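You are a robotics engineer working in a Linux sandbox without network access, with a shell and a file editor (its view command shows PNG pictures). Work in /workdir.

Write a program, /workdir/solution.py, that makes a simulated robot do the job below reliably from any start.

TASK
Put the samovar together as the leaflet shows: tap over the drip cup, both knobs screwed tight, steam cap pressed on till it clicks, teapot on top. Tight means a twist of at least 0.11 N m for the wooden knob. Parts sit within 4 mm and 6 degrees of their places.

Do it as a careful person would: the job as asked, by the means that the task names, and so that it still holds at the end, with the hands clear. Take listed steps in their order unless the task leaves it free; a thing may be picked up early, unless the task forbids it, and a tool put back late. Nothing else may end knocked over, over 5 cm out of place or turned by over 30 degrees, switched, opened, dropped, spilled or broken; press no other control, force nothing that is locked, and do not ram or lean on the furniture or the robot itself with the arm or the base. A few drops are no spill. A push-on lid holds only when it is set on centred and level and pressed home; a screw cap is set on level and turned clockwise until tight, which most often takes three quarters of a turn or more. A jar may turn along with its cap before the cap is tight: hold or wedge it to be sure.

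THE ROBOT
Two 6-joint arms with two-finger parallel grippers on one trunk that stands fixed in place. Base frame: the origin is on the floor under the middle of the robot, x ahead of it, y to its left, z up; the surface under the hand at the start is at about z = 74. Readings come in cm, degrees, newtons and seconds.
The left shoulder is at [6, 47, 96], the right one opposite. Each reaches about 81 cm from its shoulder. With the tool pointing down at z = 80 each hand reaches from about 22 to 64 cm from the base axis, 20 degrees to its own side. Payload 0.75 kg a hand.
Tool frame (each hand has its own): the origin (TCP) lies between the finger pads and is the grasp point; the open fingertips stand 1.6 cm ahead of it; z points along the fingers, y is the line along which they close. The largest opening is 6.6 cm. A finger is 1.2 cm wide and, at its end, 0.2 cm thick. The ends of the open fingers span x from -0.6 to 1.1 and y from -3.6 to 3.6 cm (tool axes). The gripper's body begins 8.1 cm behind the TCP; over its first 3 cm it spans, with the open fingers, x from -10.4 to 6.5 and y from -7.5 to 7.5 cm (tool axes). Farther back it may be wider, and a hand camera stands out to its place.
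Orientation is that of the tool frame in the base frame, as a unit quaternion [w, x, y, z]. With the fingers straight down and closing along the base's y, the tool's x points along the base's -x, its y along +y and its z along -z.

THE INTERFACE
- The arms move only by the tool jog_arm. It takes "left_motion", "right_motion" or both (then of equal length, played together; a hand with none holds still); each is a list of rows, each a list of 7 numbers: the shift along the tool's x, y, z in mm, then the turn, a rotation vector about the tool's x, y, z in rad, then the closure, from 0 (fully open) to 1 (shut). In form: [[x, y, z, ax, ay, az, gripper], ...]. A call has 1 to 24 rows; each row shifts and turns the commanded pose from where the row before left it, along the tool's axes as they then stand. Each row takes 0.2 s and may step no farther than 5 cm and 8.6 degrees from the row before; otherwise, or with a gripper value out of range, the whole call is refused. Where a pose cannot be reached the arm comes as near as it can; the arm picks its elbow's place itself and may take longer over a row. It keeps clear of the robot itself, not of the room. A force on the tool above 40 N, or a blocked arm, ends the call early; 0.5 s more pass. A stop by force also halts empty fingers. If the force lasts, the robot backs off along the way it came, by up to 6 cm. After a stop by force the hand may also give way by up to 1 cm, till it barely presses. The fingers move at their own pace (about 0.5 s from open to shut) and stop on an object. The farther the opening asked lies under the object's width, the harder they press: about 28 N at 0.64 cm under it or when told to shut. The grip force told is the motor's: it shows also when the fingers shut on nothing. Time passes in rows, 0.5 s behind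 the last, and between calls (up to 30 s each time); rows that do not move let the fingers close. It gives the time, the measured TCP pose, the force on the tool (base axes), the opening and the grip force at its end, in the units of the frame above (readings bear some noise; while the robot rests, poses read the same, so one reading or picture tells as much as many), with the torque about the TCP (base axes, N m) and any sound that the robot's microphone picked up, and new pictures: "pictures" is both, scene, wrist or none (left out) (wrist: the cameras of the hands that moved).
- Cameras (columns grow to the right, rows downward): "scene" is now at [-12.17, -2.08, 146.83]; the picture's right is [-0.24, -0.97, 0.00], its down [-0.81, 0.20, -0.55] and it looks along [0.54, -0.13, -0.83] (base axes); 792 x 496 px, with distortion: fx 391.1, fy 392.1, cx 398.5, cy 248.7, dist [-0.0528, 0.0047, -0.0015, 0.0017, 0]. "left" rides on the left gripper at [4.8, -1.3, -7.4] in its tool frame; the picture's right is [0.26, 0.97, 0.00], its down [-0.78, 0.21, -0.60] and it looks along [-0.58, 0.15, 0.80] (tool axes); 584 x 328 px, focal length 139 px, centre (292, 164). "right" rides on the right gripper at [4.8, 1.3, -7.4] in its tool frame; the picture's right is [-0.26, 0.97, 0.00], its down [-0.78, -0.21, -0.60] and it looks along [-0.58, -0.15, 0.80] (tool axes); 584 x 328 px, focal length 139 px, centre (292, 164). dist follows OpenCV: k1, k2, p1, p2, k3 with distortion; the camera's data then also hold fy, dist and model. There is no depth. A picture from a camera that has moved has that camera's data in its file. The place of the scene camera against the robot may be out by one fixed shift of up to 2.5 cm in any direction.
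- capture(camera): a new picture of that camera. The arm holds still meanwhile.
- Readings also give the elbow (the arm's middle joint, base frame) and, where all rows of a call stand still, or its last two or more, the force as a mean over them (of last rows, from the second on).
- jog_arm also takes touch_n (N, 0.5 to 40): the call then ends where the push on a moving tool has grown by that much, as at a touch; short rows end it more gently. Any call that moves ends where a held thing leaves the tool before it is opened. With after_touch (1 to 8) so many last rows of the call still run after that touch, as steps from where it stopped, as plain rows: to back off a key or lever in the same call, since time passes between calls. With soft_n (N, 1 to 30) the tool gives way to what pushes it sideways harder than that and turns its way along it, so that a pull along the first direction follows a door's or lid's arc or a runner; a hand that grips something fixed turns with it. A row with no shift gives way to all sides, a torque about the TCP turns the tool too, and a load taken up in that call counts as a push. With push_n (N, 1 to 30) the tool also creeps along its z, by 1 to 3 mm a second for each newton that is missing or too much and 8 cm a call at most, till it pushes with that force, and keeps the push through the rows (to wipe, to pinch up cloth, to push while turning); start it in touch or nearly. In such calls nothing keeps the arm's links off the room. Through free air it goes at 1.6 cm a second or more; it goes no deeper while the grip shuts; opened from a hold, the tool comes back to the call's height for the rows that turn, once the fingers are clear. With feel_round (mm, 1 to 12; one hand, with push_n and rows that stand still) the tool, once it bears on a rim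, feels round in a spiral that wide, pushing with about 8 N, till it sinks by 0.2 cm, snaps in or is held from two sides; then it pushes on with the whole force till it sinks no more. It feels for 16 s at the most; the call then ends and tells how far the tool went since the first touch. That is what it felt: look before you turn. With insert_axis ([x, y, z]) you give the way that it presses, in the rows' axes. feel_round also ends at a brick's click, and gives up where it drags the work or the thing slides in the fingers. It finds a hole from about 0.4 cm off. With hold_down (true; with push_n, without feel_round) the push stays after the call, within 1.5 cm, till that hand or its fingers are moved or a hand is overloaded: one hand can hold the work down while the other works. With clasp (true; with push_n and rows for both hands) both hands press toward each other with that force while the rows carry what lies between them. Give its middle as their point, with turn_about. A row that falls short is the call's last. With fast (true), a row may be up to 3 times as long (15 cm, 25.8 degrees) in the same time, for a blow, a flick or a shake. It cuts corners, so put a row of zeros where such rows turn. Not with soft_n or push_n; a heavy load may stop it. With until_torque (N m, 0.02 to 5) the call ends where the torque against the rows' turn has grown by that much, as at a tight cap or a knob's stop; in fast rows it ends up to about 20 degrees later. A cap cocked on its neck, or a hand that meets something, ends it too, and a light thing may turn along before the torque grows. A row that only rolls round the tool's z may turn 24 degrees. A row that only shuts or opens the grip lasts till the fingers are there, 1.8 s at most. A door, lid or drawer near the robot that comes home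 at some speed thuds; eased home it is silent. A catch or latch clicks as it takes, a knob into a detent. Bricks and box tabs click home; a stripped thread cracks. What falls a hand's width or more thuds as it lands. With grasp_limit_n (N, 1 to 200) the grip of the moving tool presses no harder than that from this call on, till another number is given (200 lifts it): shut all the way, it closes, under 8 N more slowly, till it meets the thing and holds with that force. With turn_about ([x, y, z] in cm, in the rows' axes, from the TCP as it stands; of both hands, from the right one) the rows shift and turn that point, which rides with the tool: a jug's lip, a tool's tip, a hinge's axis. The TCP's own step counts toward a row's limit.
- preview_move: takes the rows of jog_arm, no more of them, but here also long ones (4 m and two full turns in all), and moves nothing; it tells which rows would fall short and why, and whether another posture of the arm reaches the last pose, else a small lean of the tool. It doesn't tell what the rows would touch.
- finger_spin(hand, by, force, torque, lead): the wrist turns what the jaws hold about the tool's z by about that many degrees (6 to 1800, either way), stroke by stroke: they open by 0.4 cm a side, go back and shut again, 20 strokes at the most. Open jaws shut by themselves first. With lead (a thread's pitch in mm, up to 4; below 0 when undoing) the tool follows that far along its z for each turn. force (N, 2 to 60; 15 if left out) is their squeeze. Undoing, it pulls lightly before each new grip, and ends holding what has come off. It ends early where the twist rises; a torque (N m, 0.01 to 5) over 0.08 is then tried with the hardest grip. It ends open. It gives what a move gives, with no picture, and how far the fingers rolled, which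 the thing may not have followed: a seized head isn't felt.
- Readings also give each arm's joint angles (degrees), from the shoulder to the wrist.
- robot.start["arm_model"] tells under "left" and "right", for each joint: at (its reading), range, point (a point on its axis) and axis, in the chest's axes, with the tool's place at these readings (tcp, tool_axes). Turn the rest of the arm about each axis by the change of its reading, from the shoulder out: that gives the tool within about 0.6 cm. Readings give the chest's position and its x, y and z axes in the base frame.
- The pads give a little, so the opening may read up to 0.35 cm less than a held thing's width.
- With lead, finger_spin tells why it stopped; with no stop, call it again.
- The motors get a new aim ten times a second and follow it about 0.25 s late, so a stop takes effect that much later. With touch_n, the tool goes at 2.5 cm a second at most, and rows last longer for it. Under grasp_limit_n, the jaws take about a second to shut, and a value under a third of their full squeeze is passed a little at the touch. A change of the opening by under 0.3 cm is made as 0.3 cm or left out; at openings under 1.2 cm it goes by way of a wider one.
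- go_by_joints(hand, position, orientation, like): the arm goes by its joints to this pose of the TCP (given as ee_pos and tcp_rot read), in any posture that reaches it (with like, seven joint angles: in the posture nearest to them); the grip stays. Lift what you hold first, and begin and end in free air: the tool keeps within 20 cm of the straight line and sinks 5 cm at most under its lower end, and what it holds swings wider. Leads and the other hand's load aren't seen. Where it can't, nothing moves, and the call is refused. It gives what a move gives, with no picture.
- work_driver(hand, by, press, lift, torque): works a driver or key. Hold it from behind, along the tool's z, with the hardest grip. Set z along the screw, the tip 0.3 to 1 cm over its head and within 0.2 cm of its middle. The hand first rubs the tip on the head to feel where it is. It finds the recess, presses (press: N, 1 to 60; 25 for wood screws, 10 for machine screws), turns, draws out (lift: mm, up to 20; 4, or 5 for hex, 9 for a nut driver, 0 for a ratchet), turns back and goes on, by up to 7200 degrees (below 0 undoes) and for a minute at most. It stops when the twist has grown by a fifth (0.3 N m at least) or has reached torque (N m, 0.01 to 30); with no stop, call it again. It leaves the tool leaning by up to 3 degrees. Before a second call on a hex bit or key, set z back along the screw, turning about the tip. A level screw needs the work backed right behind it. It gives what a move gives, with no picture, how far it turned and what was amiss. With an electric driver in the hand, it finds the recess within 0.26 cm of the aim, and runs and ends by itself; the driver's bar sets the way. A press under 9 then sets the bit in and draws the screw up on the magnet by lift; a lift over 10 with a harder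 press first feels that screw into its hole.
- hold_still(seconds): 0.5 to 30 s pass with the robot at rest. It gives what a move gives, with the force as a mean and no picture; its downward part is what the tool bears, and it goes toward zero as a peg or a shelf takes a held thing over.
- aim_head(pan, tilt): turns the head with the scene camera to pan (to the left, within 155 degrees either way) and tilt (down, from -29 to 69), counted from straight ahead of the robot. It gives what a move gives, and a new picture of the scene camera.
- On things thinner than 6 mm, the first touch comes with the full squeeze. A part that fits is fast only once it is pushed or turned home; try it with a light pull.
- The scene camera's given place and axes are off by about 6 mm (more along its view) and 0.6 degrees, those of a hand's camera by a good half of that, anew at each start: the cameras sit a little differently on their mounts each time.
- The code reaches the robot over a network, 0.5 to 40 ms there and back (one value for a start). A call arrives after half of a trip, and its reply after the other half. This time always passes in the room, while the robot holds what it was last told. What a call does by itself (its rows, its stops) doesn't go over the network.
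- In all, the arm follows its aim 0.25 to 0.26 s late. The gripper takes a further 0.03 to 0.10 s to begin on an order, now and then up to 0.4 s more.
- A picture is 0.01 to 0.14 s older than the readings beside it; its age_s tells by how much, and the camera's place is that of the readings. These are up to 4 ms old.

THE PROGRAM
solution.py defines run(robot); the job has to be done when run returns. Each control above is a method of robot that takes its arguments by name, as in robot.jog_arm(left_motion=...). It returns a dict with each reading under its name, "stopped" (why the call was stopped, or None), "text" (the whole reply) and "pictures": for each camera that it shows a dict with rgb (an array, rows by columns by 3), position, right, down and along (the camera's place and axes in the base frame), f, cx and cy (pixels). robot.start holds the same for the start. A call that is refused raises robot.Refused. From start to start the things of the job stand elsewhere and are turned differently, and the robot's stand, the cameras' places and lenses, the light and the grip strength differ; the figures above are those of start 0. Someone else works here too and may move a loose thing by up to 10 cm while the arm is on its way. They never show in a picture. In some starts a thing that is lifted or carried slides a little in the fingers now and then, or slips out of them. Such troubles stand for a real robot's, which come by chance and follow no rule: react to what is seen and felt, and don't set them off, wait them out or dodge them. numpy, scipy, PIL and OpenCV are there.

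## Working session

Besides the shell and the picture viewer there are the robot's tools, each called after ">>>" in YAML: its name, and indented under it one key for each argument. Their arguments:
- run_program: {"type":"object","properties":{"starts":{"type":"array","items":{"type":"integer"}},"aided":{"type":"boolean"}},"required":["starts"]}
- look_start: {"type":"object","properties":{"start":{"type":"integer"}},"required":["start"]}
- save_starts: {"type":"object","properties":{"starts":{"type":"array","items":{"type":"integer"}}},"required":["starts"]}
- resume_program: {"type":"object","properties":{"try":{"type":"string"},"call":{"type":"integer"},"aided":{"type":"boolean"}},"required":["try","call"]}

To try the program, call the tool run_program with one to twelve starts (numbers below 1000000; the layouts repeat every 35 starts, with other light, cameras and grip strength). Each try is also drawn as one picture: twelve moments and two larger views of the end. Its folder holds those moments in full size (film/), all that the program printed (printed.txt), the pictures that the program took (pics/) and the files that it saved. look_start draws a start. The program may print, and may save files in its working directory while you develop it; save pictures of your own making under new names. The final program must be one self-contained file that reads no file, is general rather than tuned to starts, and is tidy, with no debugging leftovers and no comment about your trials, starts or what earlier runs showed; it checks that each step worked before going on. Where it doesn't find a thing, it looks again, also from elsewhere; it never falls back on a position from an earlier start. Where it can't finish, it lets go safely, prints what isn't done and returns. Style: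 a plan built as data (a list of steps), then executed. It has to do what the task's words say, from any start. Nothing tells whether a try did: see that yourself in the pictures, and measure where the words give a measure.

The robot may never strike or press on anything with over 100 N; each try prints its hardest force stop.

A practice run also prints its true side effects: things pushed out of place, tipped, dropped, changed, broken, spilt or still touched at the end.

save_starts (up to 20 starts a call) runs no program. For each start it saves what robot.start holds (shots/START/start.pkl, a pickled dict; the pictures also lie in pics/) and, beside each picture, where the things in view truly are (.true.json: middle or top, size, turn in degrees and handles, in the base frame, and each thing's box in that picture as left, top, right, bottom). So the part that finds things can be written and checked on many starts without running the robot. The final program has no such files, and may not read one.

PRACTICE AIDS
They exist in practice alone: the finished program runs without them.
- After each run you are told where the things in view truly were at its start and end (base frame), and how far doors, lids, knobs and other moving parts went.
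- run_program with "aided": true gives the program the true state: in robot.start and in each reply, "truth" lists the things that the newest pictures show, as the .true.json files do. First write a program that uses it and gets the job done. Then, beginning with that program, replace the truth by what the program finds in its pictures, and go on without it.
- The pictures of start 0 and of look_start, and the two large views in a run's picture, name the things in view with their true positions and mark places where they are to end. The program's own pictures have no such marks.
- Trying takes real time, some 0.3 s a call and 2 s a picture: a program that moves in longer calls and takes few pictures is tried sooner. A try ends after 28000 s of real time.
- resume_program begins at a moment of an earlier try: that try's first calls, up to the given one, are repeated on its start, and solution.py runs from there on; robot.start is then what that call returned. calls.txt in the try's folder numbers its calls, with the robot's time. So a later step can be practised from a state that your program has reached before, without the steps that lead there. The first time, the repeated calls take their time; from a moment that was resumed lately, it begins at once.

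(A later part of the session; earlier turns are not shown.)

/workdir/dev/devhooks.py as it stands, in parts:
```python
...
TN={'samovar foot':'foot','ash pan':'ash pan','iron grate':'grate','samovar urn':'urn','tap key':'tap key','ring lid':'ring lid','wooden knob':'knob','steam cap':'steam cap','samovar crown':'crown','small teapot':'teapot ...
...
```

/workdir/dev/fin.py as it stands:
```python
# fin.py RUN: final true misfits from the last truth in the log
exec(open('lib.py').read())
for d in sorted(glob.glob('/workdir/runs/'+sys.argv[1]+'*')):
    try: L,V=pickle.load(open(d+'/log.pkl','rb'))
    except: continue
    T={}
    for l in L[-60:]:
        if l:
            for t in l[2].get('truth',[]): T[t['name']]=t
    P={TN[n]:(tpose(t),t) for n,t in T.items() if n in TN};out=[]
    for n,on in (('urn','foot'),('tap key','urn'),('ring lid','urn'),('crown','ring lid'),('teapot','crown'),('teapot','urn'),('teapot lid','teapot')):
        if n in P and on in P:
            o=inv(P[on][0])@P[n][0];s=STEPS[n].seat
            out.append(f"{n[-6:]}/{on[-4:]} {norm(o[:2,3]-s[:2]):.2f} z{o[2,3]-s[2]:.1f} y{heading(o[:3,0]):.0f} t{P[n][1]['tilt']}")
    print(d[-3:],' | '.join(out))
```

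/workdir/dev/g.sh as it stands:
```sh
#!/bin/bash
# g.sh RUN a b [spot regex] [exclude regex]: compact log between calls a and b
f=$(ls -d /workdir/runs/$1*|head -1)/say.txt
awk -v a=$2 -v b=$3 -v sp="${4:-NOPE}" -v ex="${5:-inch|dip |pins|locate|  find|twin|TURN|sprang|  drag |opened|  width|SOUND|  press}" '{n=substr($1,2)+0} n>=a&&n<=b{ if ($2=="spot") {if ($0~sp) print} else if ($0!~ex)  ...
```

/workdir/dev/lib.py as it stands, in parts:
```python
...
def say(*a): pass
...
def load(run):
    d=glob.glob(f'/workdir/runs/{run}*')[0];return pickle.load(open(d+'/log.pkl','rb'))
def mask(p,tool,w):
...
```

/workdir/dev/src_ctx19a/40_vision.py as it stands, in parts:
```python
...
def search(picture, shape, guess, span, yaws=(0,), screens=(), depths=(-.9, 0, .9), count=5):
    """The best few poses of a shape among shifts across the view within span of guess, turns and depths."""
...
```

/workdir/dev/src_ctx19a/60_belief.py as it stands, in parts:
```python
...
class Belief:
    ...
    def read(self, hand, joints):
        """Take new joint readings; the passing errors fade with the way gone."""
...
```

>>> run_program:
  starts: [309,310,311,312,313,314,315,316,317,318,319,323]
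  aided: true

```text
start 309: the program ran to its end; ended at 1625 s after 1101 calls; force stops 0; side effects: none; picture: runs/064_start309/film.png
truly, at the start (base frame, cm): samovar foot middle [52.5, 2.1, 77.1], turned 91.0 degrees; ash pan middle [22.9, 6.0, 75.0], turned -118.0 degrees; iron grate middle [31.9, -4.0, 75.4], turned 104.0 degrees; samovar urn middle [60.0, 27.5, 82.9], turned 156.0 degrees; ring lid middle [37.1, -21.2, 75.7], turned -93.0 degrees; samovar crown middle [53.3, -34.9, 76.2], turned -109.0 degrees; small teapot middle [38.3, -47.7, 77.9], turned 75.0 degrees; small teapot lid middle [21.5, -18.5, 75.6], turned -102.0 degrees; tap key middle [30.9, 34.3, 77.1], turned 82.0 degrees; wooden knob middle [29.8, 23.3, 75.2], turned -165.0 degrees; wooden knob middle [31.5, 8.0, 75.2], turned -140.0 degrees; steam cap middle [28.7, -32.6, 75.0], turned -15.0 degrees; key block middle [25.0, 36.0, 75.1], turned -90.0 degrees
truly, at the end (base frame, cm): samovar foot middle [39.1, 2.9, 77.1], turned 121.0 degrees; samovar urn middle [37.2, 1.9, 88.3], turned 122.0 degrees; ring lid middle [33.8, -0.1, 93.5], turned 122.0 degrees; samovar crown middle [34.1, -0.1, 97.4], turned -125.0 degrees; small teapot middle [34.0, -0.2, 102.3], turned 122.0 degrees; small teapot lid middle [34.0, -0.2, 107.2], turned 157.0 degrees; tap key middle [44.4, 6.4, 86.7], turned -57.0 degrees; wooden knob middle [30.6, 5.1, 94.6], turned 162.0 degrees; wooden knob middle [37.1, -5.4, 94.6], turned 147.0 degrees; key block middle [25.0, 36.0, 75.1], turned -90.0 degrees
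teapot lid: the right arm was stopped: stopped in row 5 (right hand): the held thing left the tool; the commanded pose is now the measured one
The samovar is put together.

start 310: the program ran to its end; ended at 1287 s after 830 calls; force stops 0; side effects: none; picture: runs/064_start310/film.png
truly, at the start (base frame, cm): samovar foot middle [48.7, 2.2, 77.1], turned -99.0 degrees; ash pan middle [35.6, -32.0, 75.0], turned 86.0 degrees; iron grate middle [37.9, -20.3, 75.4], turned -110.0 degrees; samovar urn middle [57.2, 30.0, 82.9], turned 154.0 degrees; ring lid middle [53.8, -22.1, 75.7], turned -97.0 degrees; samovar crown middle [54.7, -42.2, 76.2], turned 65.0 degrees; small teapot middle [30.8, -47.1, 77.9], turned -88.0 degrees; small teapot lid middle [28.9, -9.5, 75.6], turned 58.0 degrees; tap key middle [35.9, 20.2, 77.1], turned -89.0 degrees; wooden knob middle [29.2, 22.1, 75.2], turned -95.0 degrees; wooden knob middle [30.8, 1.3, 75.2], turned 108.0 degrees; steam cap middle [38.6, -13.1, 75.0], turned 33.0 degrees; key block middle [30.0, 36.0, 75.1], turned -90.0 degrees
truly, at the end (base frame, cm): samovar foot middle [29.5, 11.0, 77.1], turned -143.0 degrees; samovar urn middle [30.8, 9.3, 88.3], turned -143.0 degrees; ring lid middle [32.8, 6.3, 93.5], turned -143.0 degrees; samovar crown middle [33.0, 6.3, 97.4], turned 46.0 degrees; small teapot middle [33.1, 6.2, 102.3], turned -145.0 degrees; small teapot lid middle [33.2, 6.2, 107.2], turned 4.0 degrees; tap key middle [25.7, 16.2, 86.7], turned -143.0 degrees; wooden knob middle [37.8, 10.1, 94.6], turned -24.0 degrees; wooden knob middle [27.9, 2.6, 94.6], turned 24.0 degrees; steam cap middle [29.3, 11.0, 93.9], turned -80.0 degrees; key block middle [30.0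, 36.0, 75.1], turned -90.0 degrees
foot: not in sight: ash pan
foot: the second knob has moved
The samovar is put together.

start 311: the program ran to its end; ended at 1607 s after 1047 calls; force stops 0; side effects: none; picture: runs/064_start311/film.png
truly, at the start (base frame, cm): samovar foot middle [71.2, 16.1, 77.1], turned 85.0 degrees; ash pan middle [50.0, 13.5, 75.0], turned 149.0 degrees; iron grate middle [32.2, -5.9, 75.4], turned 81.0 degrees; samovar urn middle [49.9, 41.7, 82.9], turned -176.0 degrees; ring lid middle [51.0, -4.7, 75.7], turned -90.0 degrees; samovar crown middle [55.9, -20.9, 76.2], turned -71.0 degrees; small teapot middle [31.8, -17.2, 77.9], turned -171.0 degrees; small teapot lid middle [31.6, 2.8, 75.6], turned 82.0 degrees; tap key middle [43.4, 58.0, 77.1], turned 8.0 degrees; wooden knob middle [25.8, 22.4, 75.2], turned -176.0 degrees; wooden knob middle [31.3, 12.8, 75.2], turned 161.0 degrees; steam cap middle [45.1, 22.9, 75.0], turned 94.0 degrees; key block middle [30.0, 51.0, 75.1], turned -90.0 degrees; leaflet middle [74.8, -15.0, 87.3], turned -90.0 degrees
truly, at the end (base frame, cm): samovar foot middle [33.2, 8.3, 77.1], turned 86.0 degrees; samovar urn middle [31.1, 8.6, 88.3], turned 87.0 degrees; ring lid middle [27.2, 8.8, 93.5], turned 87.0 degrees; samovar crown middle [27.5, 8.8, 97.4], turned -28.0 degrees; small teapot middle [27.5, 8.8, 102.3], turned 87.0 degrees; small teapot lid middle [27.6, 8.8, 107.2], turned -86.0 degrees; tap key middle [39.5, 8.2, 86.7], turned -94.0 degrees; wooden knob middle [26.9, 2.6, 94.6], turned 150.0 degrees; wooden knob middle [27.6, 15.0, 94.6], turned 84.0 degrees; key block middle [30.0, 51.0, 75.1], turned -90.0 degrees
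The samovar is put together.

start 312: the program ran to its end; ended at 1375 s after 890 calls; force stops 0; side effects: none; picture: runs/064_start312/film.png
truly, at the start (base frame, cm): samovar foot middle [44.8, -3.7, 77.1], turned 12.0 degrees; ash pan middle [28.5, -18.2, 75.0], turned -145.0 degrees; iron grate middle [36.4, -29.5, 75.4], turned -125.0 degrees; samovar urn middle [54.9, 29.0, 82.9], turned -162.0 degrees; ring lid middle [57.1, -32.0, 75.7], turned -21.0 degrees; samovar crown middle [60.4, -51.8, 76.2], turned -70.0 degrees; small teapot middle [43.7, -54.4, 77.9], turned -106.0 degrees; small teapot lid middle [32.2, -45.1, 75.6], turned -101.0 degrees; tap key middle [31.8, 9.7, 77.1], turned -109.0 degrees; wooden knob middle [56.6, -2.6, 75.2], turned 65.0 degrees; wooden knob middle [66.6, -15.4, 75.2], turned -85.0 degrees; steam cap middle [59.2, -14.0, 75.0], turned -40.0 degrees; key block middle [35.0, 26.0, 75.1], turned -90.0 degrees
truly, at the end (base frame, cm): samovar foot middle [38.2, -1.0, 77.1], turned 29.0 degrees; samovar urn middle [37.2, 0.8, 88.3], turned 27.0 degrees; ring lid middle [35.4, 4.0, 93.5], turned 27.0 degrees; samovar crown middle [35.5, 4.1, 97.4], turned -54.0 degrees; small teapot middle [35.5, 4.2, 102.3], turned 28.0 degrees; small teapot lid middle [35.5, 4.2, 107.2], turned 107.0 degrees; tap key middle [41.0, -6.7, 86.7], turned -151.0 degrees; wooden knob middle [40.9, 6.9, 94.6], turned -15.0 degrees; wooden knob middle [29.9, 1.2, 94.6], turned -7.0 degrees; steam cap middle [38.1, -1.1, 93.9], turned 3.0 degrees; key block middle [35.0, 26.0, 75.1], turned -90.0 degrees
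foot: no clear path for the left arm
The samovar is put together.

start 313: the program ran to its end; ended at 2234 s after 1385 calls; force stops 0; side effects: none; picture: runs/064_start313/film.png
truly, at the start (base frame, cm): samovar foot middle [55.7, 5.0, 77.1], turned 99.0 degrees; ash pan middle [36.7, 8.4, 75.0], turned -58.0 degrees; iron grate middle [43.3, -19.4, 75.4], turned 173.0 degrees; samovar urn middle [67.0, 41.7, 82.9], turned -143.0 degrees; ring lid middle [62.5, -14.7, 75.7], turned -94.0 degrees; samovar crown middle [58.6, -31.0, 76.2], turned -179.0 degrees; small teapot middle [43.5, -37.2, 77.9], turned 177.0 degrees; small teapot lid middle [62.0, -43.5, 75.6], turned -156.0 degrees; tap key middle [45.7, 44.2, 77.1], turned 147.0 degrees; wooden knob middle [36.9, 25.9, 75.2], turned -79.0 degrees; wooden knob middle [54.6, 18.4, 75.2], turned -151.0 degrees; steam cap middle [46.3, 19.7, 75.0], turned -44.0 degrees; key block middle [40.0, 41.0, 75.1], turned -90.0 degrees
truly, at the end (base frame, cm): samovar foot middle [49.8, 24.4, 77.1], turned 98.0 degrees; samovar urn middle [47.6, 24.2, 88.3], turned 98.0 degrees; ring lid middle [44.0, 23.6, 93.5], turned 100.0 degrees; samovar crown middle [43.9, 23.8, 97.4], turned -169.0 degrees; small teapot middle [44.0, 23.7, 102.3], turned 97.0 degrees; small teapot lid middle [44.1, 23.7, 107.2], turned 55.0 degrees; tap key middle [55.9, 25.4, 86.7], turned 97.0 degrees; wooden knob middle [45.1, 17.5, 94.6], turned -75.0 degrees; wooden knob middle [42.9, 29.7, 94.6], turned -30.0 degrees; key block middle [40.0, 41.0, 75.1], turned -90.0 degrees
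urn: the left arm was stopped: stopped in row 8 (left hand): the held thing left the tool; the commanded pose is now the measured one
ring lid: no clear path for the left arm
The samovar is put together.

start 314: the program ran to its end; ended at 1288 s after 867 calls; force stops 0; side effects: none; picture: runs/064_start314/film.png
truly, at the start (base frame, cm): samovar foot middle [41.2, 10.5, 77.1], turned -95.0 degrees; ash pan middle [27.1, -8.8, 75.0], turned -89.0 degrees; iron grate middle [34.5, -18.8, 75.4], turned -115.0 degrees; samovar urn middle [61.4, 41.1, 82.9], turned -97.0 degrees; ring lid middle [54.8, -9.7, 75.7], turned -109.0 degrees; samovar crown middle [54.9, -27.5, 76.2], turned 120.0 degrees; small teapot middle [39.7, -40.6, 77.9], turned -70.0 degrees; small teapot lid middle [24.3, -23.3, 75.6], turned -92.0 degrees; tap key middle [30.2, 48.8, 77.1], turned -125.0 degrees; wooden knob middle [25.2, 0.0, 75.2], turned -92.0 degrees; wooden knob middle [63.8, 8.3, 75.2], turned -57.0 degrees; steam cap middle [34.6, 20.3, 75.0], turned 1.0 degrees; key block middle [30.0, 41.0, 75.1], turned -90.0 degrees
truly, at the end (base frame, cm): samovar foot middle [30.5, 4.3, 77.1], turned -110.0 degrees; samovar urn middle [32.4, 3.6, 88.3], turned -111.0 degrees; ring lid middle [36.0, 2.2, 93.5], turned -111.0 degrees; samovar crown middle [36.0, 2.3, 97.4], turned 117.0 degrees; small teapot middle [36.2, 2.3, 102.3], turned -111.0 degrees; small teapot lid middle [36.1, 2.3, 107.2], turned 172.0 degrees; tap key middle [24.6, 6.6, 86.7], turned 68.0 degrees; wooden knob middle [33.8, -3.6, 94.6], turned 64.0 degrees; wooden knob middle [38.2, 8.0, 94.6], turned -148.0 degrees; steam cap middle [30.6, 4.2, 93.9], turned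 85.0 degrees; key block middle [30.0, 41.0, 75.1], turned -90.0 degrees
The samovar is put together.

start 315: the program ran to its end; ended at 1478 s after 975 calls; force stops 1, the hardest at 40 N; side effects: none; picture: runs/064_start315/film.png
truly, at the start (base frame, cm): samovar foot middle [43.6, -3.5, 77.1], turned -94.0 degrees; ash pan middle [33.3, -17.0, 75.0], turned 45.0 degrees; iron grate middle [34.0, -26.5, 75.4], turned -90.0 degrees; samovar urn middle [64.2, 21.4, 82.9], turned 72.0 degrees; ring lid middle [49.3, -22.4, 75.7], turned -106.0 degrees; samovar crown middle [54.1, -45.6, 76.2], turned -54.0 degrees; small teapot middle [36.0, -52.8, 77.9], turned -168.0 degrees; small teapot lid middle [24.9, -34.7, 75.6], turned 122.0 degrees; tap key middle [39.6, 27.8, 77.1], turned 54.0 degrees; wooden knob middle [33.3, 9.0, 75.2], turned 133.0 degrees; wooden knob middle [26.3, -10.9, 75.2], turned 72.0 degrees; steam cap middle [62.4, -2.8, 75.0], turned 96.0 degrees; key block middle [30.0, 31.0, 75.1], turned -90.0 degrees; leaflet middle [75.5, -29.0, 87.3], turned -91.0 degrees
truly, at the end (base frame, cm): samovar foot middle [30.7, -0.6, 77.1], turned -79.0 degrees; ash pan middle [36.6, 0.7, 77.2], turned -153.0 degrees; iron grate middle [36.5, 0.5, 79.8], turned 177.0 degrees; samovar urn middle [32.8, -0.1, 88.3], turned -80.0 degrees; ring lid middle [36.4, 0.4, 93.5], turned -82.0 degrees; samovar crown middle [36.6, 0.5, 97.4], turned 59.0 degrees; small teapot middle [36.4, 0.5, 102.3], turned -79.0 degrees; small teapot lid middle [36.5, 0.4, 107.2], turned -2.0 degrees; tap key middle [24.5, -1.6, 86.7], turned -80.0 degrees; wooden knob middle [35.6, 6.6, 94.6], turned 161.0 degrees; wooden knob middle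 [37.2, -5.7, 94.6], turned -171.0 degrees; steam cap middle [30.6, -0.3, 93.9], turned 35.0 degrees; key block middle [30.0, 31.0, 75.1], turned -90.0 degrees
urn: the urn does not show where it was
steam cap: the steam cap does not click
teapot: the right arm was stopped: stopped in row 1 (right hand): the force on the tool passed its limit at 40 N (the readings are from after the stop); the commanded pose is now the measured one
The samovar is put together.

start 316: the program ran to its end; ended at 1610 s after 1081 calls; force stops 0; side effects: none; picture: runs/064_start316/film.png
truly, at the start (base frame, cm): samovar foot middle [56.6, 9.0, 77.1], turned -105.0 degrees; ash pan middle [46.3, -10.1, 75.0], turned -101.0 degrees; iron grate middle [37.5, -10.1, 75.4], turned 163.0 degrees; samovar urn middle [55.9, 36.1, 82.9], turned 89.0 degrees; ring lid middle [60.8, -11.8, 75.7], turned -173.0 degrees; samovar crown middle [65.1, -36.5, 76.2], turned -162.0 degrees; small teapot middle [43.6, -43.7, 77.9], turned -88.0 degrees; small teapot lid middle [46.1, -27.1, 75.6], turned -70.0 degrees; tap key middle [39.6, 45.5, 77.1], turned -66.0 degrees; wooden knob middle [35.0, 14.5, 75.2], turned -108.0 degrees; wooden knob middle [35.7, 51.8, 75.2], turned -8.0 degrees; steam cap middle [56.1, -23.7, 75.0], turned -2.0 degrees; key block middle [40.0, 41.0, 75.1], turned -90.0 degrees
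truly, at the end (base frame, cm): samovar foot middle [33.8, 3.0, 77.1], turned -106.0 degrees; samovar urn middle [35.8, 2.5, 88.3], turned -106.0 degrees; ring lid middle [39.4, 1.4, 93.5], turned -105.0 degrees; samovar crown middle [39.4, 1.4, 97.4], turned -106.0 degrees; small teapot middle [39.4, 1.4, 102.3], turned -105.0 degrees; small teapot lid middle [39.3, 1.4, 107.2], turned 82.0 degrees; tap key middle [27.6, 4.8, 86.7], turned 75.0 degrees; wooden knob middle [37.7, -4.6, 94.6], turned 80.0 degrees; wooden knob middle [41.0, 7.4, 94.6], turned -13.0 degrees; steam cap middle [33.8, 2.9, 93.9], turned -64.0 degrees; key block middle [40.0, 41.0, 75.1], turned -90.0 degrees
tap key: the tap key does not show where it was
steam cap: the steam cap does not click
The samovar is put together.

start 317: the program ran to its end; ended at 1336 s after 886 calls; force stops 0; side effects: none; picture: runs/064_start317/film.png
truly, at the start (base frame, cm): samovar foot middle [49.6, -2.6, 77.1], turned -88.0 degrees; ash pan middle [32.8, -11.9, 75.0], turned 178.0 degrees; iron grate middle [36.8, -23.7, 75.4], turned -104.0 degrees; samovar urn middle [50.0, 19.9, 82.9], turned -12.0 degrees; ring lid middle [50.8, -21.4, 75.7], turned -88.0 degrees; samovar crown middle [54.7, -38.9, 76.2], turned -33.0 degrees; small teapot middle [33.4, -41.8, 77.9], turned -105.0 degrees; small teapot lid middle [25.4, -24.1, 75.6], turned 157.0 degrees; tap key middle [29.8, 22.7, 77.1], turned 121.0 degrees; wooden knob middle [22.4, -5.9, 75.2], turned -169.0 degrees; wooden knob middle [30.1, 10.4, 75.2], turned 43.0 degrees; steam cap middle [24.3, -13.5, 75.0], turned 35.0 degrees; key block middle [30.0, 31.0, 75.1], turned -90.0 degrees
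truly, at the end (base frame, cm): samovar foot middle [32.6, 0.4, 77.1], turned -89.0 degrees; samovar urn middle [34.7, 0.6, 88.3], turned -90.0 degrees; ring lid middle [38.3, 0.4, 93.5], turned -87.0 degrees; samovar crown middle [38.4, 0.6, 97.4], turned -21.0 degrees; small teapot middle [38.4, 0.5, 102.3], turned -89.0 degrees; small teapot lid middle [38.4, 0.4, 107.2], turned 68.0 degrees; tap key middle [26.2, 0.6, 86.7], turned 90.0 degrees; wooden knob middle [38.6, -5.8, 94.6], turned 77.0 degrees; wooden knob middle [38.1, 6.6, 94.6], turned -119.0 degrees; steam cap middle [32.5, 0.2, 93.9], turned -115.0 degrees; key block middle [30.0, 31.0, 75.1], turned -90.0 degrees
foot: the first knob does not show where it was
The samovar is put together.

start 318: the program ran to its end; ended at 1587 s after 1003 calls; force stops 0; side effects: none; picture: runs/064_start318/film.png
truly, at the start (base frame, cm): samovar foot middle [46.6, -2.3, 77.1], turned -112.0 degrees; ash pan middle [39.5, -17.6, 75.0], turned -112.0 degrees; iron grate middle [36.6, -27.4, 75.4], turned 103.0 degrees; samovar urn middle [60.1, 28.1, 82.9], turned -149.0 degrees; ring lid middle [54.3, -26.5, 75.7], turned 95.0 degrees; samovar crown middle [53.2, -44.4, 76.2], turned -100.0 degrees; small teapot middle [38.5, -47.0, 77.9], turned -74.0 degrees; small teapot lid middle [27.2, -16.3, 75.6], turned 125.0 degrees; tap key middle [36.4, 11.7, 77.1], turned -43.0 degrees; wooden knob middle [33.6, 21.5, 75.2], turned 122.0 degrees; wooden knob middle [28.7, 18.6, 75.2], turned 63.0 degrees; steam cap middle [29.6, -4.7, 75.0], turned -16.0 degrees; key block middle [30.0, 31.0, 75.1], turned -90.0 degrees
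truly, at the end (base frame, cm): samovar foot middle [31.1, 4.5, 77.1], turned -114.0 degrees; samovar urn middle [33.0, 3.3, 88.3], turned -111.0 degrees; ring lid middle [36.6, 1.9, 93.5], turned -112.0 degrees; samovar crown middle [36.4, 1.9, 97.4], turned 39.0 degrees; small teapot middle [36.4, 1.8, 102.3], turned -112.0 degrees; small teapot lid middle [36.4, 1.8, 107.2], turned 92.0 degrees; tap key middle [25.1, 6.4, 86.7], turned -112.0 degrees; wooden knob middle [38.9, 7.6, 94.6], turned 44.0 degrees; wooden knob middle [34.2, -3.9, 94.6], turned -98.0 degrees; steam cap middle [31.2, 4.0, 93.9], turned -169.0 degrees; key block middle [30.0, 31.0, 75.1], turned -90.0 degrees
urn: not in sight: urn
The samovar is put together.

start 319: the program ran to its end; ended at 1591 s after 1057 calls; force stops 0; side effects: none; picture: runs/064_start319/film.png
truly, at the start (base frame, cm): samovar foot middle [58.5, 12.5, 77.1], turned -77.0 degrees; ash pan middle [36.0, 0.6, 75.0], turned 161.0 degrees; iron grate middle [28.3, -15.7, 75.4], turned -56.0 degrees; samovar urn middle [53.6, 38.7, 82.9], turned -173.0 degrees; ring lid middle [51.8, -7.0, 75.7], turned 99.0 degrees; samovar crown middle [51.5, -24.5, 76.2], turned 113.0 degrees; small teapot middle [35.4, -31.7, 77.9], turned 117.0 degrees; small teapot lid middle [47.8, -44.4, 75.6], turned 104.0 degrees; tap key middle [32.9, 48.4, 77.1], turned 40.0 degrees; wooden knob middle [30.9, 22.3, 75.2], turned -166.0 degrees; wooden knob middle [27.7, 14.8, 75.2], turned -142.0 degrees; steam cap middle [40.8, 18.9, 75.0], turned 122.0 degrees; key block middle [30.0, 41.0, 75.1], turned -90.0 degrees
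truly, at the end (base frame, cm): samovar foot middle [30.5, 0.0, 77.1], turned -78.0 degrees; samovar urn middle [32.6, 0.6, 88.3], turned -78.0 degrees; ring lid middle [36.1, 1.6, 93.5], turned -78.0 degrees; samovar crown middle [36.2, 1.3, 97.4], turned 126.0 degrees; small teapot middle [36.1, 1.4, 102.3], turned -78.0 degrees; small teapot lid middle [36.1, 1.5, 107.2], turned -93.0 degrees; tap key middle [24.2, -1.1, 86.7], turned -78.0 degrees; wooden knob middle [34.9, 7.6, 94.6], turned 116.0 degrees; wooden knob middle [37.4, -4.5, 94.6], turned 86.0 degrees; steam cap middle [30.4, 0.4, 93.9], turned -104.0 degrees; key block middle [30.0, 41.0, 75.1], turned -90.0 degrees
ring lid: no clear path for the right arm
The samovar is put together.

start 323: the program ran to its end; ended at 1779 s after 1090 calls; force stops 0; side effects: none; picture: runs/064_start323/film.png
truly, at the start (base frame, cm): samovar foot middle [64.0, 14.4, 77.1], turned 123.0 degrees; ash pan middle [38.7, -34.0, 75.0], turned 58.0 degrees; iron grate middle [43.0, 3.8, 75.4], turned 151.0 degrees; samovar urn middle [69.0, 45.3, 82.9], turned -163.0 degrees; ring lid middle [67.5, -12.2, 75.7], turned 94.0 degrees; samovar crown middle [61.7, -38.5, 76.2], turned 4.0 degrees; small teapot middle [48.7, -38.9, 77.9], turned -90.0 degrees; small teapot lid middle [43.9, -11.9, 75.6], turned 16.0 degrees; tap key middle [49.6, 50.0, 77.1], turned -4.0 degrees; wooden knob middle [32.9, -12.7, 75.2], turned -60.0 degrees; wooden knob middle [42.4, 28.3, 75.2], turned 92.0 degrees; steam cap middle [40.2, -4.5, 75.0], turned 54.0 degrees; key block middle [40.0, 41.0, 75.1], turned -90.0 degrees
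truly, at the end (base frame, cm): samovar foot middle [44.8, 10.2, 77.1], turned 93.0 degrees; samovar urn middle [42.6, 10.0, 88.3], turned 92.0 degrees; ring lid middle [38.7, 10.0, 93.5], turned 91.0 degrees; samovar crown middle [39.0, 9.8, 97.4], turned 0.0 degrees; small teapot middle [66.7, -27.8, 77.9], turned 11.0 degrees; small teapot lid middle [43.9, -11.9, 75.6], turned 16.0 degrees; tap key middle [51.1, 10.3, 86.7], turned 93.0 degrees; wooden knob middle [38.6, 16.2, 94.6], turned 128.0 degrees; wooden knob middle [38.9, 3.8, 94.6], turned 177.0 degrees; steam cap middle [44.5, 10.1, 93.9], turned 86.0 degrees; key block middle [40.0, 41.0, 75.1], turned -90.0 degrees
ring lid: the right arm was stopped: stopped in row 9 (right hand): the held thing left the tool; the commanded pose is now the measured one
teapot: the right arm was stopped: stopped in row 11 (right hand): the held thing left the tool; the commanded pose is now the measured one
teapot: the teapot has moved
teapot: no way leads the teapot to its seat
teapot: no way leads the teapot to its seat
teapot: no way leads the teapot to its seat
teapot: no way leads the teapot to its seat
teapot: no way leads the teapot to its seat
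teapot: no way leads the teapot to its seat
teapot: no way leads the teapot to its seat
teapot: no way leads the teapot to its seat
Not done: teapot, teapot lid
```

```bash
cd /workdir/dev; python3 fin.py 064 | cut -c1-230; grep -nE "TROUBLE|LEG|STEP" ../runs/064_start323/say.txt | tail -n 28 | cut -c1-160 | head -n 14; grep -nE "TROUBLE|STOPPED" ../runs/064_start315/say.txt | cut -c1-100
```

```text
309 urn/foot 0.07 z-0.0 y1 t0 | ap key/urn 0.04 z0.0 y-179 t0 | ng lid/urn 0.18 z0.0 y-0 t0 | crown/ lid 0.30 z-0.0 y113 t0 | teapot/rown 0.16 z0.0 y-113 t0 | teapot/urn 0.13 z15.8 y-0 t0 | ot lid/apot 0.05 z-0.1 y35 t0
310 urn/foot 0.04 z-0.0 y-0 t0 | ap key/urn 0.15 z0.0 y-0 t0 | ng lid/urn 0.29 z0.0 y-0 t0 | crown/ lid 0.20 z-0.0 y-171 t0 | teapot/rown 0.16 z0.0 y169 t0 | teapot/urn 0.06 z15.8 y-2 t0 | ot lid/apot 0.07 z-0.1 y149 t0
311 urn/foot 0.09 z0.0 y1 t0 | ap key/urn 0.06 z-0.0 y179 t0 | ng lid/urn 0.11 z-0.0 y0 t0 | crown/ lid 0.30 z-0.0 y-115 t0 | teapot/rown 0.04 z0.0 y115 t0 | teapot/urn 0.20 z15.8 y0 t0 | ot lid/apot 0.11 z-0.1 y-173 t0
312 urn/foot 0.14 z-0.0 y-2 t0 | ap key/urn 0.05 z0.0 y-178 t0 | ng lid/urn 0.20 z0.0 y0 t0 | crown/ lid 0.14 z-0.0 y-81 t0 | teapot/rown 0.09 z0.0 y82 t0 | teapot/urn 0.02 z15.8 y1 t0 | ot lid/apot 0.05 z-0.1 y79 t0
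313 urn/foot 0.15 z-0.0 y-0 t0 | ap key/urn 0.07 z0.0 y-1 t0 | ng lid/urn 0.18 z0.0 y2 t0 | crown/ lid 0.22 z-0.0 y91 t0 | teapot/rown 0.18 z0.0 y-94 t0 | teapot/urn 0.17 z15.8 y-1 t0 | ot lid/apot 0.10 z-0.1 y-42 t0
314 urn/foot 0.11 z-0.0 y-1 t0 | ap key/urn 0.09 z0.0 y179 t0 | ng lid/urn 0.06 z0.0 y-0 t0 | crown/ lid 0.10 z-0.0 y-132 t0 | teapot/rown 0.22 z0.0 y132 t0 | teapot/urn 0.29 z15.8 y-0 t0 | ot lid/apot 0.12 z-0.1 y-77 t0
315 urn/foot 0.06 z0.0 y-1 t0 | ap key/urn 0.04 z-0.0 y0 t0 | ng lid/urn 0.21 z-0.0 y-2 t0 | crown/ lid 0.22 z-0.0 y141 t0 | teapot/rown 0.21 z0.0 y-138 t0 | teapot/urn 0.15 z15.8 y1 t0 | ot lid/apot 0.18 z-0.1 y77 t0
316 urn/foot 0.08 z-0.0 y-0 t0 | ap key/urn 0.08 z0.0 y-179 t0 | ng lid/urn 0.07 z0.0 y1 t0 | crown/ lid 0.00 z-0.0 y-1 t0 | teapot/rown 0.04 z0.0 y1 t0 | teapot/urn 0.04 z15.8 y1 t0 | ot lid/apot 0.12 z-0.1 y-173 t0
317 urn/foot 0.10 z-0.0 y-1 t0 | ap key/urn 0.05 z0.0 y180 t0 | ng lid/urn 0.28 z0.0 y3 t0 | crown/ lid 0.22 z-0.0 y66 t0 | teapot/rown 0.06 z0.0 y-68 t0 | teapot/urn 0.11 z15.8 y1 t0 | ot lid/apot 0.14 z-0.1 y157 t0
318 urn/foot 0.17 z-0.0 y3 t0 | ap key/urn 0.07 z0.0 y-1 t0 | ng lid/urn 0.06 z0.0 y-1 t0 | crown/ lid 0.20 z-0.0 y151 t0 | teapot/rown 0.06 z0.0 y-151 t0 | teapot/urn 0.16 z15.8 y-1 t0 | ot lid/apot 0.05 z-0.1 y-156 t0
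319 urn/foot 0.17 z-0.0 y0 t0 | ap key/urn 0.15 z0.0 y0 t0 | ng lid/urn 0.30 z0.0 y0 t0 | crown/ lid 0.32 z-0.0 y-156 t0 | teapot/rown 0.18 z0.0 y156 t0 | teapot/urn 0.23 z15.8 y0 t0 | ot lid/apot 0.06 z-0.1 y-15 t0
323 urn/foot 0.11 z0.0 y-1 t0 | ap key/urn 0.06 z-0.0 y1 t0 | ng lid/urn 0.17 z-0.0 y-1 t0 | crown/ lid 0.36 z-0.0 y-91 t0 | teapot/rown 46.70 z-16.5 y-169 t180 | teapot/urn 46.87 z-0.7 y99 t180 | ot lid/apot 27.80 z0.6 y175 t0
1126:[765] STEP second knob t 1290.7
1127:[765] LEG second knob left cost 0.8 True [45. 32. 74.] -> [39.  4. 93.] yaw 3 lean 0 tilt 0
1278:[911] STEP steam cap t 1483.2
1303:[925] LEG steam cap left cost 2.1 True [60. 25. 74.] -> [44. 10. 93.] yaw -13 lean 0 tilt 10
1440:[1001] STEP crown t 1613.5
1441:[1001] LEG crown right cost 1.8 True [ 62. -38.  74.] -> [39. 10. 95.] yaw 0 lean 0 tilt 40
1505:[1036] STEP teapot t 1664.3
1506:[1036] LEG teapot right cost 2.6 True [ 52. -31.  74.] -> [39. 10. 98.] yaw 92 lean 0 tilt 48
1521:[1056] TROUBLE the right arm was stopped: stopped in row 11 (right hand): the held thing left the tool; the commanded pose is now the measured one
1522:[1059] STEP teapot t 1709.7
1559:[1064] LEG teapot right cost 2.4 True [ 67. -27.  74.] -> [39. 10. 98.] yaw 92 lean 0 tilt 48
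1585:[1073] TROUBLE the teapot has moved
1599:[1078] STEP teapot t 1764.8
1612:[1079] TROUBLE no way leads the teapot to its seat
434:[282] TROUBLE the urn does not show where it was
932:[745] TROUBLE the steam cap does not click
1194:[890] STOPPED jog_arm stopped in row 1 (right hand): the force on the tool passed its limit at 
1195:[890] TROUBLE the right arm was stopped: stopped in row 1 (right hand): the force on the tool p
```

View /workdir/runs/064_start323/film.png

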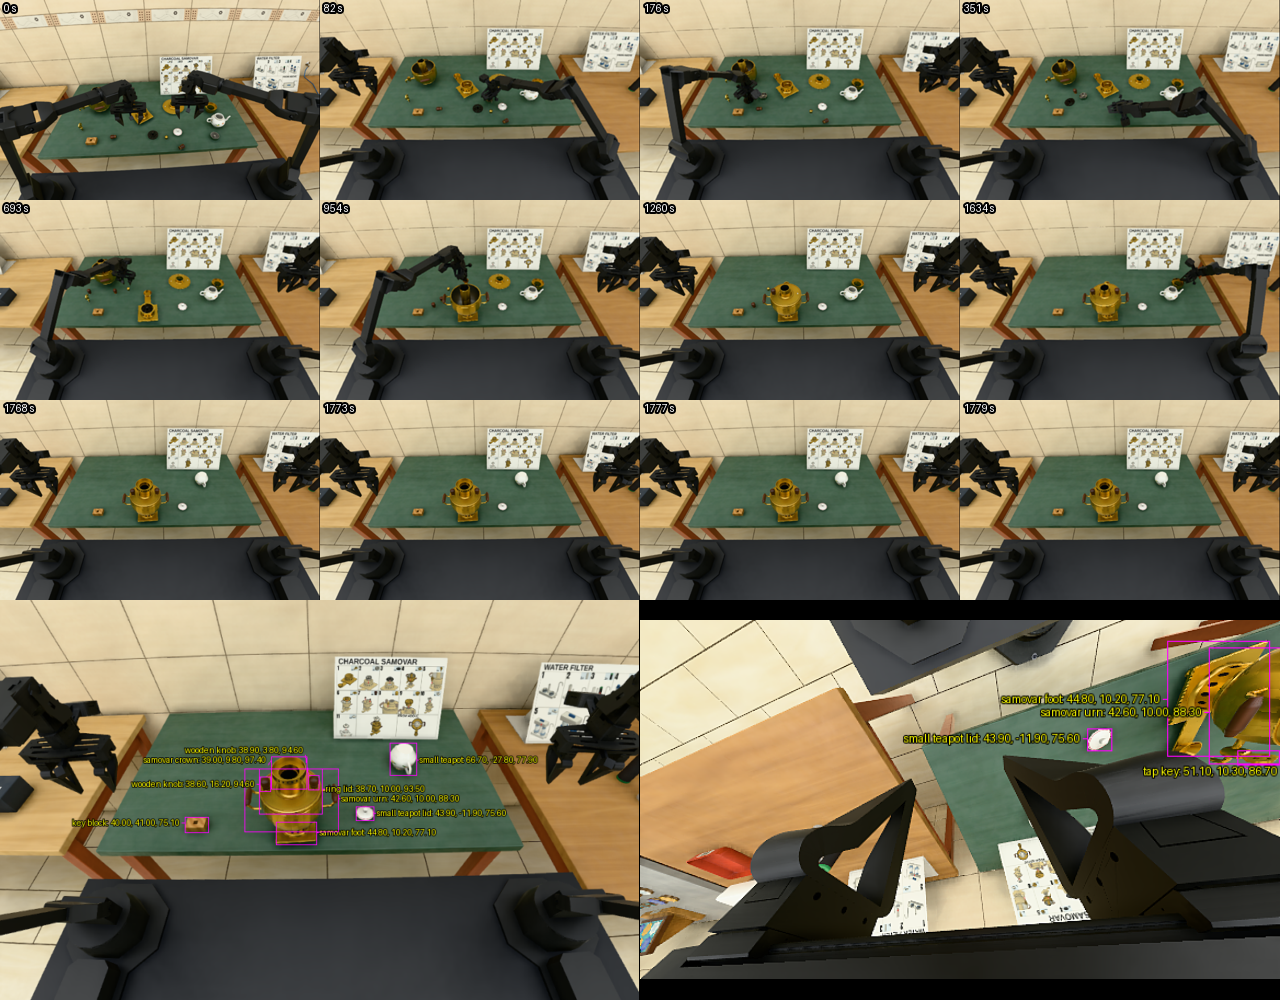

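```bash
cd /workdir/dev; cat > sl.py <<'E'
exec(open('lib.py').read())
import re
for d in sorted(glob.glob('/workdir/runs/0[56]*')):
    if not os.path.exists(d+'/say.txt') if (os:=__import__('os')) else 0: continue
    S=open(d+'/say.txt').read().split('\n')
    ev=[];leg=None
    for l in S:
        if ' LEG ' in l: leg=l
        if 'STOPPED' in l and 'held thing' in l: ev.append((int(l[1:l.index(']')]),leg,re.search(r'row (\d+)',l).group(1)))
    if not ev or int(d.split('/')[-1][:3])<57: continue
    try: L,V=pickle.load(open(d+'/log.pkl','rb'))
    except: continue
    for n,leg,row in ev:
        m=re.search(r'LEG (.*) (left|right) cost \S+ (\w+) (.*) yaw.*tilt (\d+)',leg);name,h=m.group(1),m.group(2)
        r=L[n-1][2];r0=L[n-2][2];t=None
        for l in L[n:n+12]:
            c=[t for t in l[2].get('truth',[]) if TN.get(t['name'])==('knob' if 'knob' in name else name)] if l[0]=='capture' else []
            if c: t=min(c,key=lambda t:norm(np.array(t['centre'])[:2]-r[h+'_ee_pos'][:2]));break
        print(d[-3:],n,name,m.group(3),'row',row,'tilt',m.group(5),'from',np.round(r0[h+'_ee_pos']),'at',np.round(r[h+'_ee_pos']),'->',t and (np.round(t['centre']),t['tilt']))
    del L,V
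E
python3 sl.py; cat src/65_room.py | sed -n 55,128p
```

```text
256 32 urn False row 14 tilt 20 from [50. 29. 93.] at [49. 29. 94.] -> (array([50., 32., 83.]), 0)
256 322 tap key True row 5 tilt 0 from [30. 43. 80.] at [30. 43. 82.] -> (array([30., 43., 77.]), 0)
271 1208 teapot True row 13 tilt 29 from [ 49. -18.  97.] at [ 39.   1. 113.] -> (array([ 52., -34.,  78.]), 67)
282 134 urn False row 5 tilt 20 from [ 26.  47. 109.] at [ 26.  47. 109.] -> (array([50., 35., 83.]), 0)
289 901 teapot True row 9 tilt 30 from [ 36. -37.  85.] at [ 48. -24.  93.] -> (array([ 45., -36.,  78.]), 106)
295 263 grate True row 13 tilt 1 from [ 35. -25.  80.] at [ 30. -18.  80.] -> (array([ 30., -20.,  75.]), 0)
295 377 tap key True row 9 tilt 0 from [36. 36. 82.] at [47. 24. 82.] -> (array([37., 26., 75.]), 99)
295 949 crown True row 5 tilt 10 from [ 49. -57.  79.] at [ 49. -57.  83.] -> (array([ 54., -56.,  76.]), 0)
299 209 ash pan True row 7 tilt 0 from [50. 52. 79.] at [40. 47. 85.] -> (array([45., 50., 75.]), 0)
299 454 first knob True row 8 tilt 0 from [31.  2. 96.] at [31.  2. 96.] -> (array([32.,  1., 95.]), 0)
300 879 teapot True row 5 tilt 30 from [ 46. -42.  83.] at [ 46. -42.  86.] -> (array([ 46., -42.,  78.]), 0)
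302 88 second knob False row 9 tilt 45 from [38. 28. 85.] at [40. 35. 85.] -> (array([38., 26., 75.]), 92)
302 688 steam cap True row 15 tilt 30 from [ 36. -19.  92.] at [ 35. -16.  94.] -> (array([ 46., -10.,  75.]), 93)
307 804 crown True row 5 tilt 20 from [ 62. -38.  79.] at [ 62. -38.  83.] -> (array([ 60., -34.,  76.]), 0)
309 1055 teapot lid True row 5 tilt 30 from [ 22. -19.  77.] at [ 22. -19.  80.] -> (array([ 22., -18.,  76.]), 0)
313 461 ring lid False row 8 tilt 30 from [ 26. -47. 109.] at [ 26. -47. 109.] -> (array([44.,  3., 76.]), 0)
323 561 ring lid True row 9 tilt 40 from [ 68. -12.  81.] at [59. -6. 93.] -> (array([63., -8., 76.]), 0)
323 1056 teapot True row 11 tilt 48 from [ 52.  -1. 105.] at [ 42.   6. 114.] -> (array([ 67., -28.,  78.]), 180)
        distances = norm(chain(self.hand, joints)[-1][..., None, :3, 3] - self.ends[:, :3, 3], axis=-1)
        return np.minimum((self.end_gaps + .3 * distances).min(-1), 2.5)

    def shortfall(self, start, end):
        key = start.tobytes() + end.tobytes()
        if key not in self.shortfalls:
            joints = np.linspace(start, end, int(abs((end - start) * JOINT_SWEEP).sum() / 1.5) + 2)
            self.shortfalls[key] = (self.needed(joints) - clearance(*arm_balls(self.hand, joints, self.balls), self.things)).max(initial=0)
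        return self.shortfalls[key]

    def short_way(self):
        """The shortest clear way with at most one corner over each end; None if there is none."""
        def corners(tool):
            inward = unit((SHOULDERS[self.hand] - tool[:3, 3]) * [1, 1, 0])
            tools = [shift(inward * back + Z * up) @ tool for up in (0, 4, 8, 13, 19, 26) for back in (0, 4, 10, 18)]
            return [[]] + [[corner] for corner in solve(self.hand, np.array(tools[1:])) if leeway(corner) > -3]

        paths = [[self.start, *first, *second, self.goal] for first, second in itertools.product(*map(corners, self.ends))]
        paths.sort(key=lambda path: norm(np.diff(path, axis=0) * JOINT_SWEEP, axis=1).sum() + 3 * len(path))
        best, least = None, .7
        for path in paths:
            legs = list(zip(path, path[1:]))
            if least and all(self.shortfall(*leg) < least for leg in legs[::2] + legs[1::2]):
                best, least = [np.linspace(*leg, 9) for leg in legs], max(self.shortfall(*leg) for leg in legs)
        return best

    def safe_way(self, risk):
        """The clear way with the least risk, which is told for tool poses; if it can, it keeps the load from tipping."""
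        steps = strides(chain(self.hand, np.linspace(self.start, self.goal, 9))[-1])
        shares = np.linspace(0, 1, int(max(norm(steps[:, :2].sum(0)) / 3, norm(steps[:, 3:], axis=1).sum() / .2)) + 3)
        first, last = self.ends
        *_, sine, cosine = Rotation.from_matrix(last[:3, :3] @ first[:3, :3].T).as_quat()
        twist = np.degrees(steps[:, 5].sum())
        twist += wrap(np.degrees(2 * np.arctan2(sine, cosine)) - twist)
        tipping = between(first, turn(Z, -twist) @ last)
        level = np.array([turn(Z, twist * share) @ nudge(first, tipping * share) for share in shares])
        for tools in (level, chain(self.hand, np.linspace(self.start, self.goal, len(shares)))[-1]):
            path = self.thread(tools, risk)
            if len(path) and all(self.shortfall(*leg) < .7 for leg in zip(path, path[1:])):
                say('  safe way', tools is level)  #dev
                return [path]
        say('  NO safe way')  #dev
        return None

    def thread(self, tools, risk):
        """The joint angles of the cheapest way through a grid of places round the straight line, with the tool turned as in tools."""
        first, last = self.ends[:, :3, 3]
        count = int(abs(last[2] - first[2]) / 3) + 2
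        levels = np.sort(np.r_[np.linspace(first[2], last[2], count), max(first[2], last[2]) + np.arange(3, 19, 3)])
        sideways = np.outer(np.arange(-15, 16, 3), turn(Z, heading(last - first))[:3, 1])
        grid = np.tile(tools[:, None, None], (1, len(sideways), len(levels), 1, 1))
        grid[..., :3, 3] = np.linspace(first, last, len(tools))[:, None, None] + sideways[:, None]
        grid[..., 2, 3] = levels
        joints = solve(self.hand, grid)
        costs = np.ravel([risk(poses) + self.crowding(angles) for poses, angles in zip(grid, joints)])
        cells, joints = np.indices(grid.shape[:3]).reshape(3, -1).T, joints.reshape(-1, 6)
        pairs = cKDTree(cells).query_pairs(1.8, output_type='ndarray')
        pairs = pairs[np.isfinite(costs[pairs]).all(1) & (np.ptp(joints[pairs], axis=1).max(1) < 40)]
        graph = csr_matrix((costs[pairs].sum(1) * norm(np.ptp(cells[pairs], axis=1), axis=1), pairs.T), (len(costs),) * 2)
        source, target = (norm(grid - end, axis=(-1, -2)).argmin() for end in self.ends)
        onward, nodes = csgraph.dijkstra(graph, False, target, True)[1], [source]
        while onward[nodes[-1]] >= 0:
            nodes.append(onward[nodes[-1]])
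        path = joints[nodes]
        path[1:-1] = (path[:-2] + 2 * path[1:-1] + path[2:]) / 4
        return path if len(path) > 1 else []

    def crowding(self, joints):
        """What speaks against these joint angles for their nearness to things, to the joints' limits and to the shoulder's."""
        balls, needed, slack = arm_balls(self.hand, joints, self.balls), self.needed(joints), leeway(joints)
        spare, ends = clearance(*balls, self.things, False, 6) - needed, np.array([self.start, self.goal])
        strength = torques(self.hand, ends, self.load)[:, 1].max(initial=MOST_TORQUE) - torques(self.hand, joints, self.load)[..., 1]
        free = (spare > 0) & (clearance(*balls, []) > needed - .4) & (slack > leeway(ends).min(initial=0) - 3) & (strength > -.05)
        return np.where(free, 12 * np.exp(-spare.clip(0) / 1.2) + 3 * np.exp(-slack.clip(0) / 5) + 3 * np.exp(-strength.clip(0) / .3), np.inf)
```

```bash
cd /workdir/dev; W=200 ./g.sh 064_start315 876 905 "teapot " "pins|locate|  find|twin|TURN|sprang|opened|SOUND|turn " | head -60
```

```text
[877] spot teapot ok d62 sh0.71 n177/177 sur0.4 [0.03 0.04 0.03] [0.3 0.1 -0.] tf [-0.8 -0.15 -0.06] yaw -0 tilt 0
[877] placed crown [0.14 0.17 0.07 0.25 -0.08 0.11] T c [36.6, 0.5, 97.4] tilt 0 yaw 59.0 be [0.77 -0.01 0.08]
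[877] yaw doubt crown 1.8242796289118788
[877] misfit crown [-0.15 0.17 0.07 -0.33 0.21 -164.04] T c [36.6, 0.5, 97.4] tilt 0 yaw 59.0 be [0.77 -0.01 0.08]
[877] aside 0.1816154064826089
[877] STEP teapot t 1315.2
[877] LEG teapot right cost 1.2 True [37. -53. 74.] -> [37. 0. 98.] yaw -80 lean 0 tilt 30
[884] spot teapot ok d19 sh0.78 n190/188 sur0.9 [-0.02 0.04 0.12] [0.1 0.1 0.3] tf [-0.74 -0.15 -0.15] yaw -0 tilt 0
[886] spot teapot ok d16 sh0.76 n193/193 sur0.1 [-0.01 0.02 0.02] [-0. 0. 0.1] tf [-0.75 -0.13 -0.05] yaw -0 tilt 0
[887] inch [-0.17 0.07 0.13 0.25 -0.11 0.21] want [0.17 -0.49 0.4 0. 0. 0.] got [-0.02 -0.38 0.23 0.34 0.07 -0.69]
[888] pick teapot right miss [0.11 0.02 -0.09 0. -0. 0.] [8.05 7.38 138.93 -55.34 38. 119.01] T c [36.0, -52.8, 77.9] tilt 0 yaw -168.0 be [0.75 0.11 0.03]
[890] STOPPED jog_arm stopped in row 1 (right hand): the force on the tool passed its limit at 40 N (the readings are from after the stop); the commanded pose is now the measured one
[890] TROUBLE the right arm was stopped: stopped in row 1 (right hand): the force on the tool passed its limit at 40 N (the readings are from after the stop); the commanded pose is now the measured on
[893] STEP teapot t 1346.7
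[893] LEG teapot right cost 1.2 True [37. -53. 74.] -> [37. 0. 98.] yaw -80 lean 0 tilt 30
[902] spot teapot ok d22 sh0.74 n157/158 sur1.5 [-0.11 -0.22 0.11] [-0.2 0. -0.] tf [-0.64 0.01 -0.14] yaw -0 tilt 0
[902] spot teapot lid ok d30 sh0.67 n59/59 sur0.5 [0.04 0.07 0.09] [-0. -0.1 -0.1] tf [-0.74 -0.07 -0.17] yaw 122 tilt 0
[904] spot teapot ok d19 sh0.79 n160/160 sur0.2 [-0. -0.03 0.04] [-0.2 -0.1 -0.] tf [-0.74 -0.17 -0.07] yaw -0 tilt 0
[904] spot teapot lid ok d28 sh0.79 n39/41 sur0.8 [0.02 0.07 0.1] [-0.1 -0.1 -0.1] tf [-0.72 -0.08 -0.18] yaw 122 tilt 0
[905] pick teapot right miss [0.05 -0. -0.01 0. -0. 0.] [8.57 7.73 139.09 -55.85 38.2 -59.77] T c [36.0, -52.9, 77.9] tilt 0 yaw -168.0 be [0.74 0.19 0.03]
```

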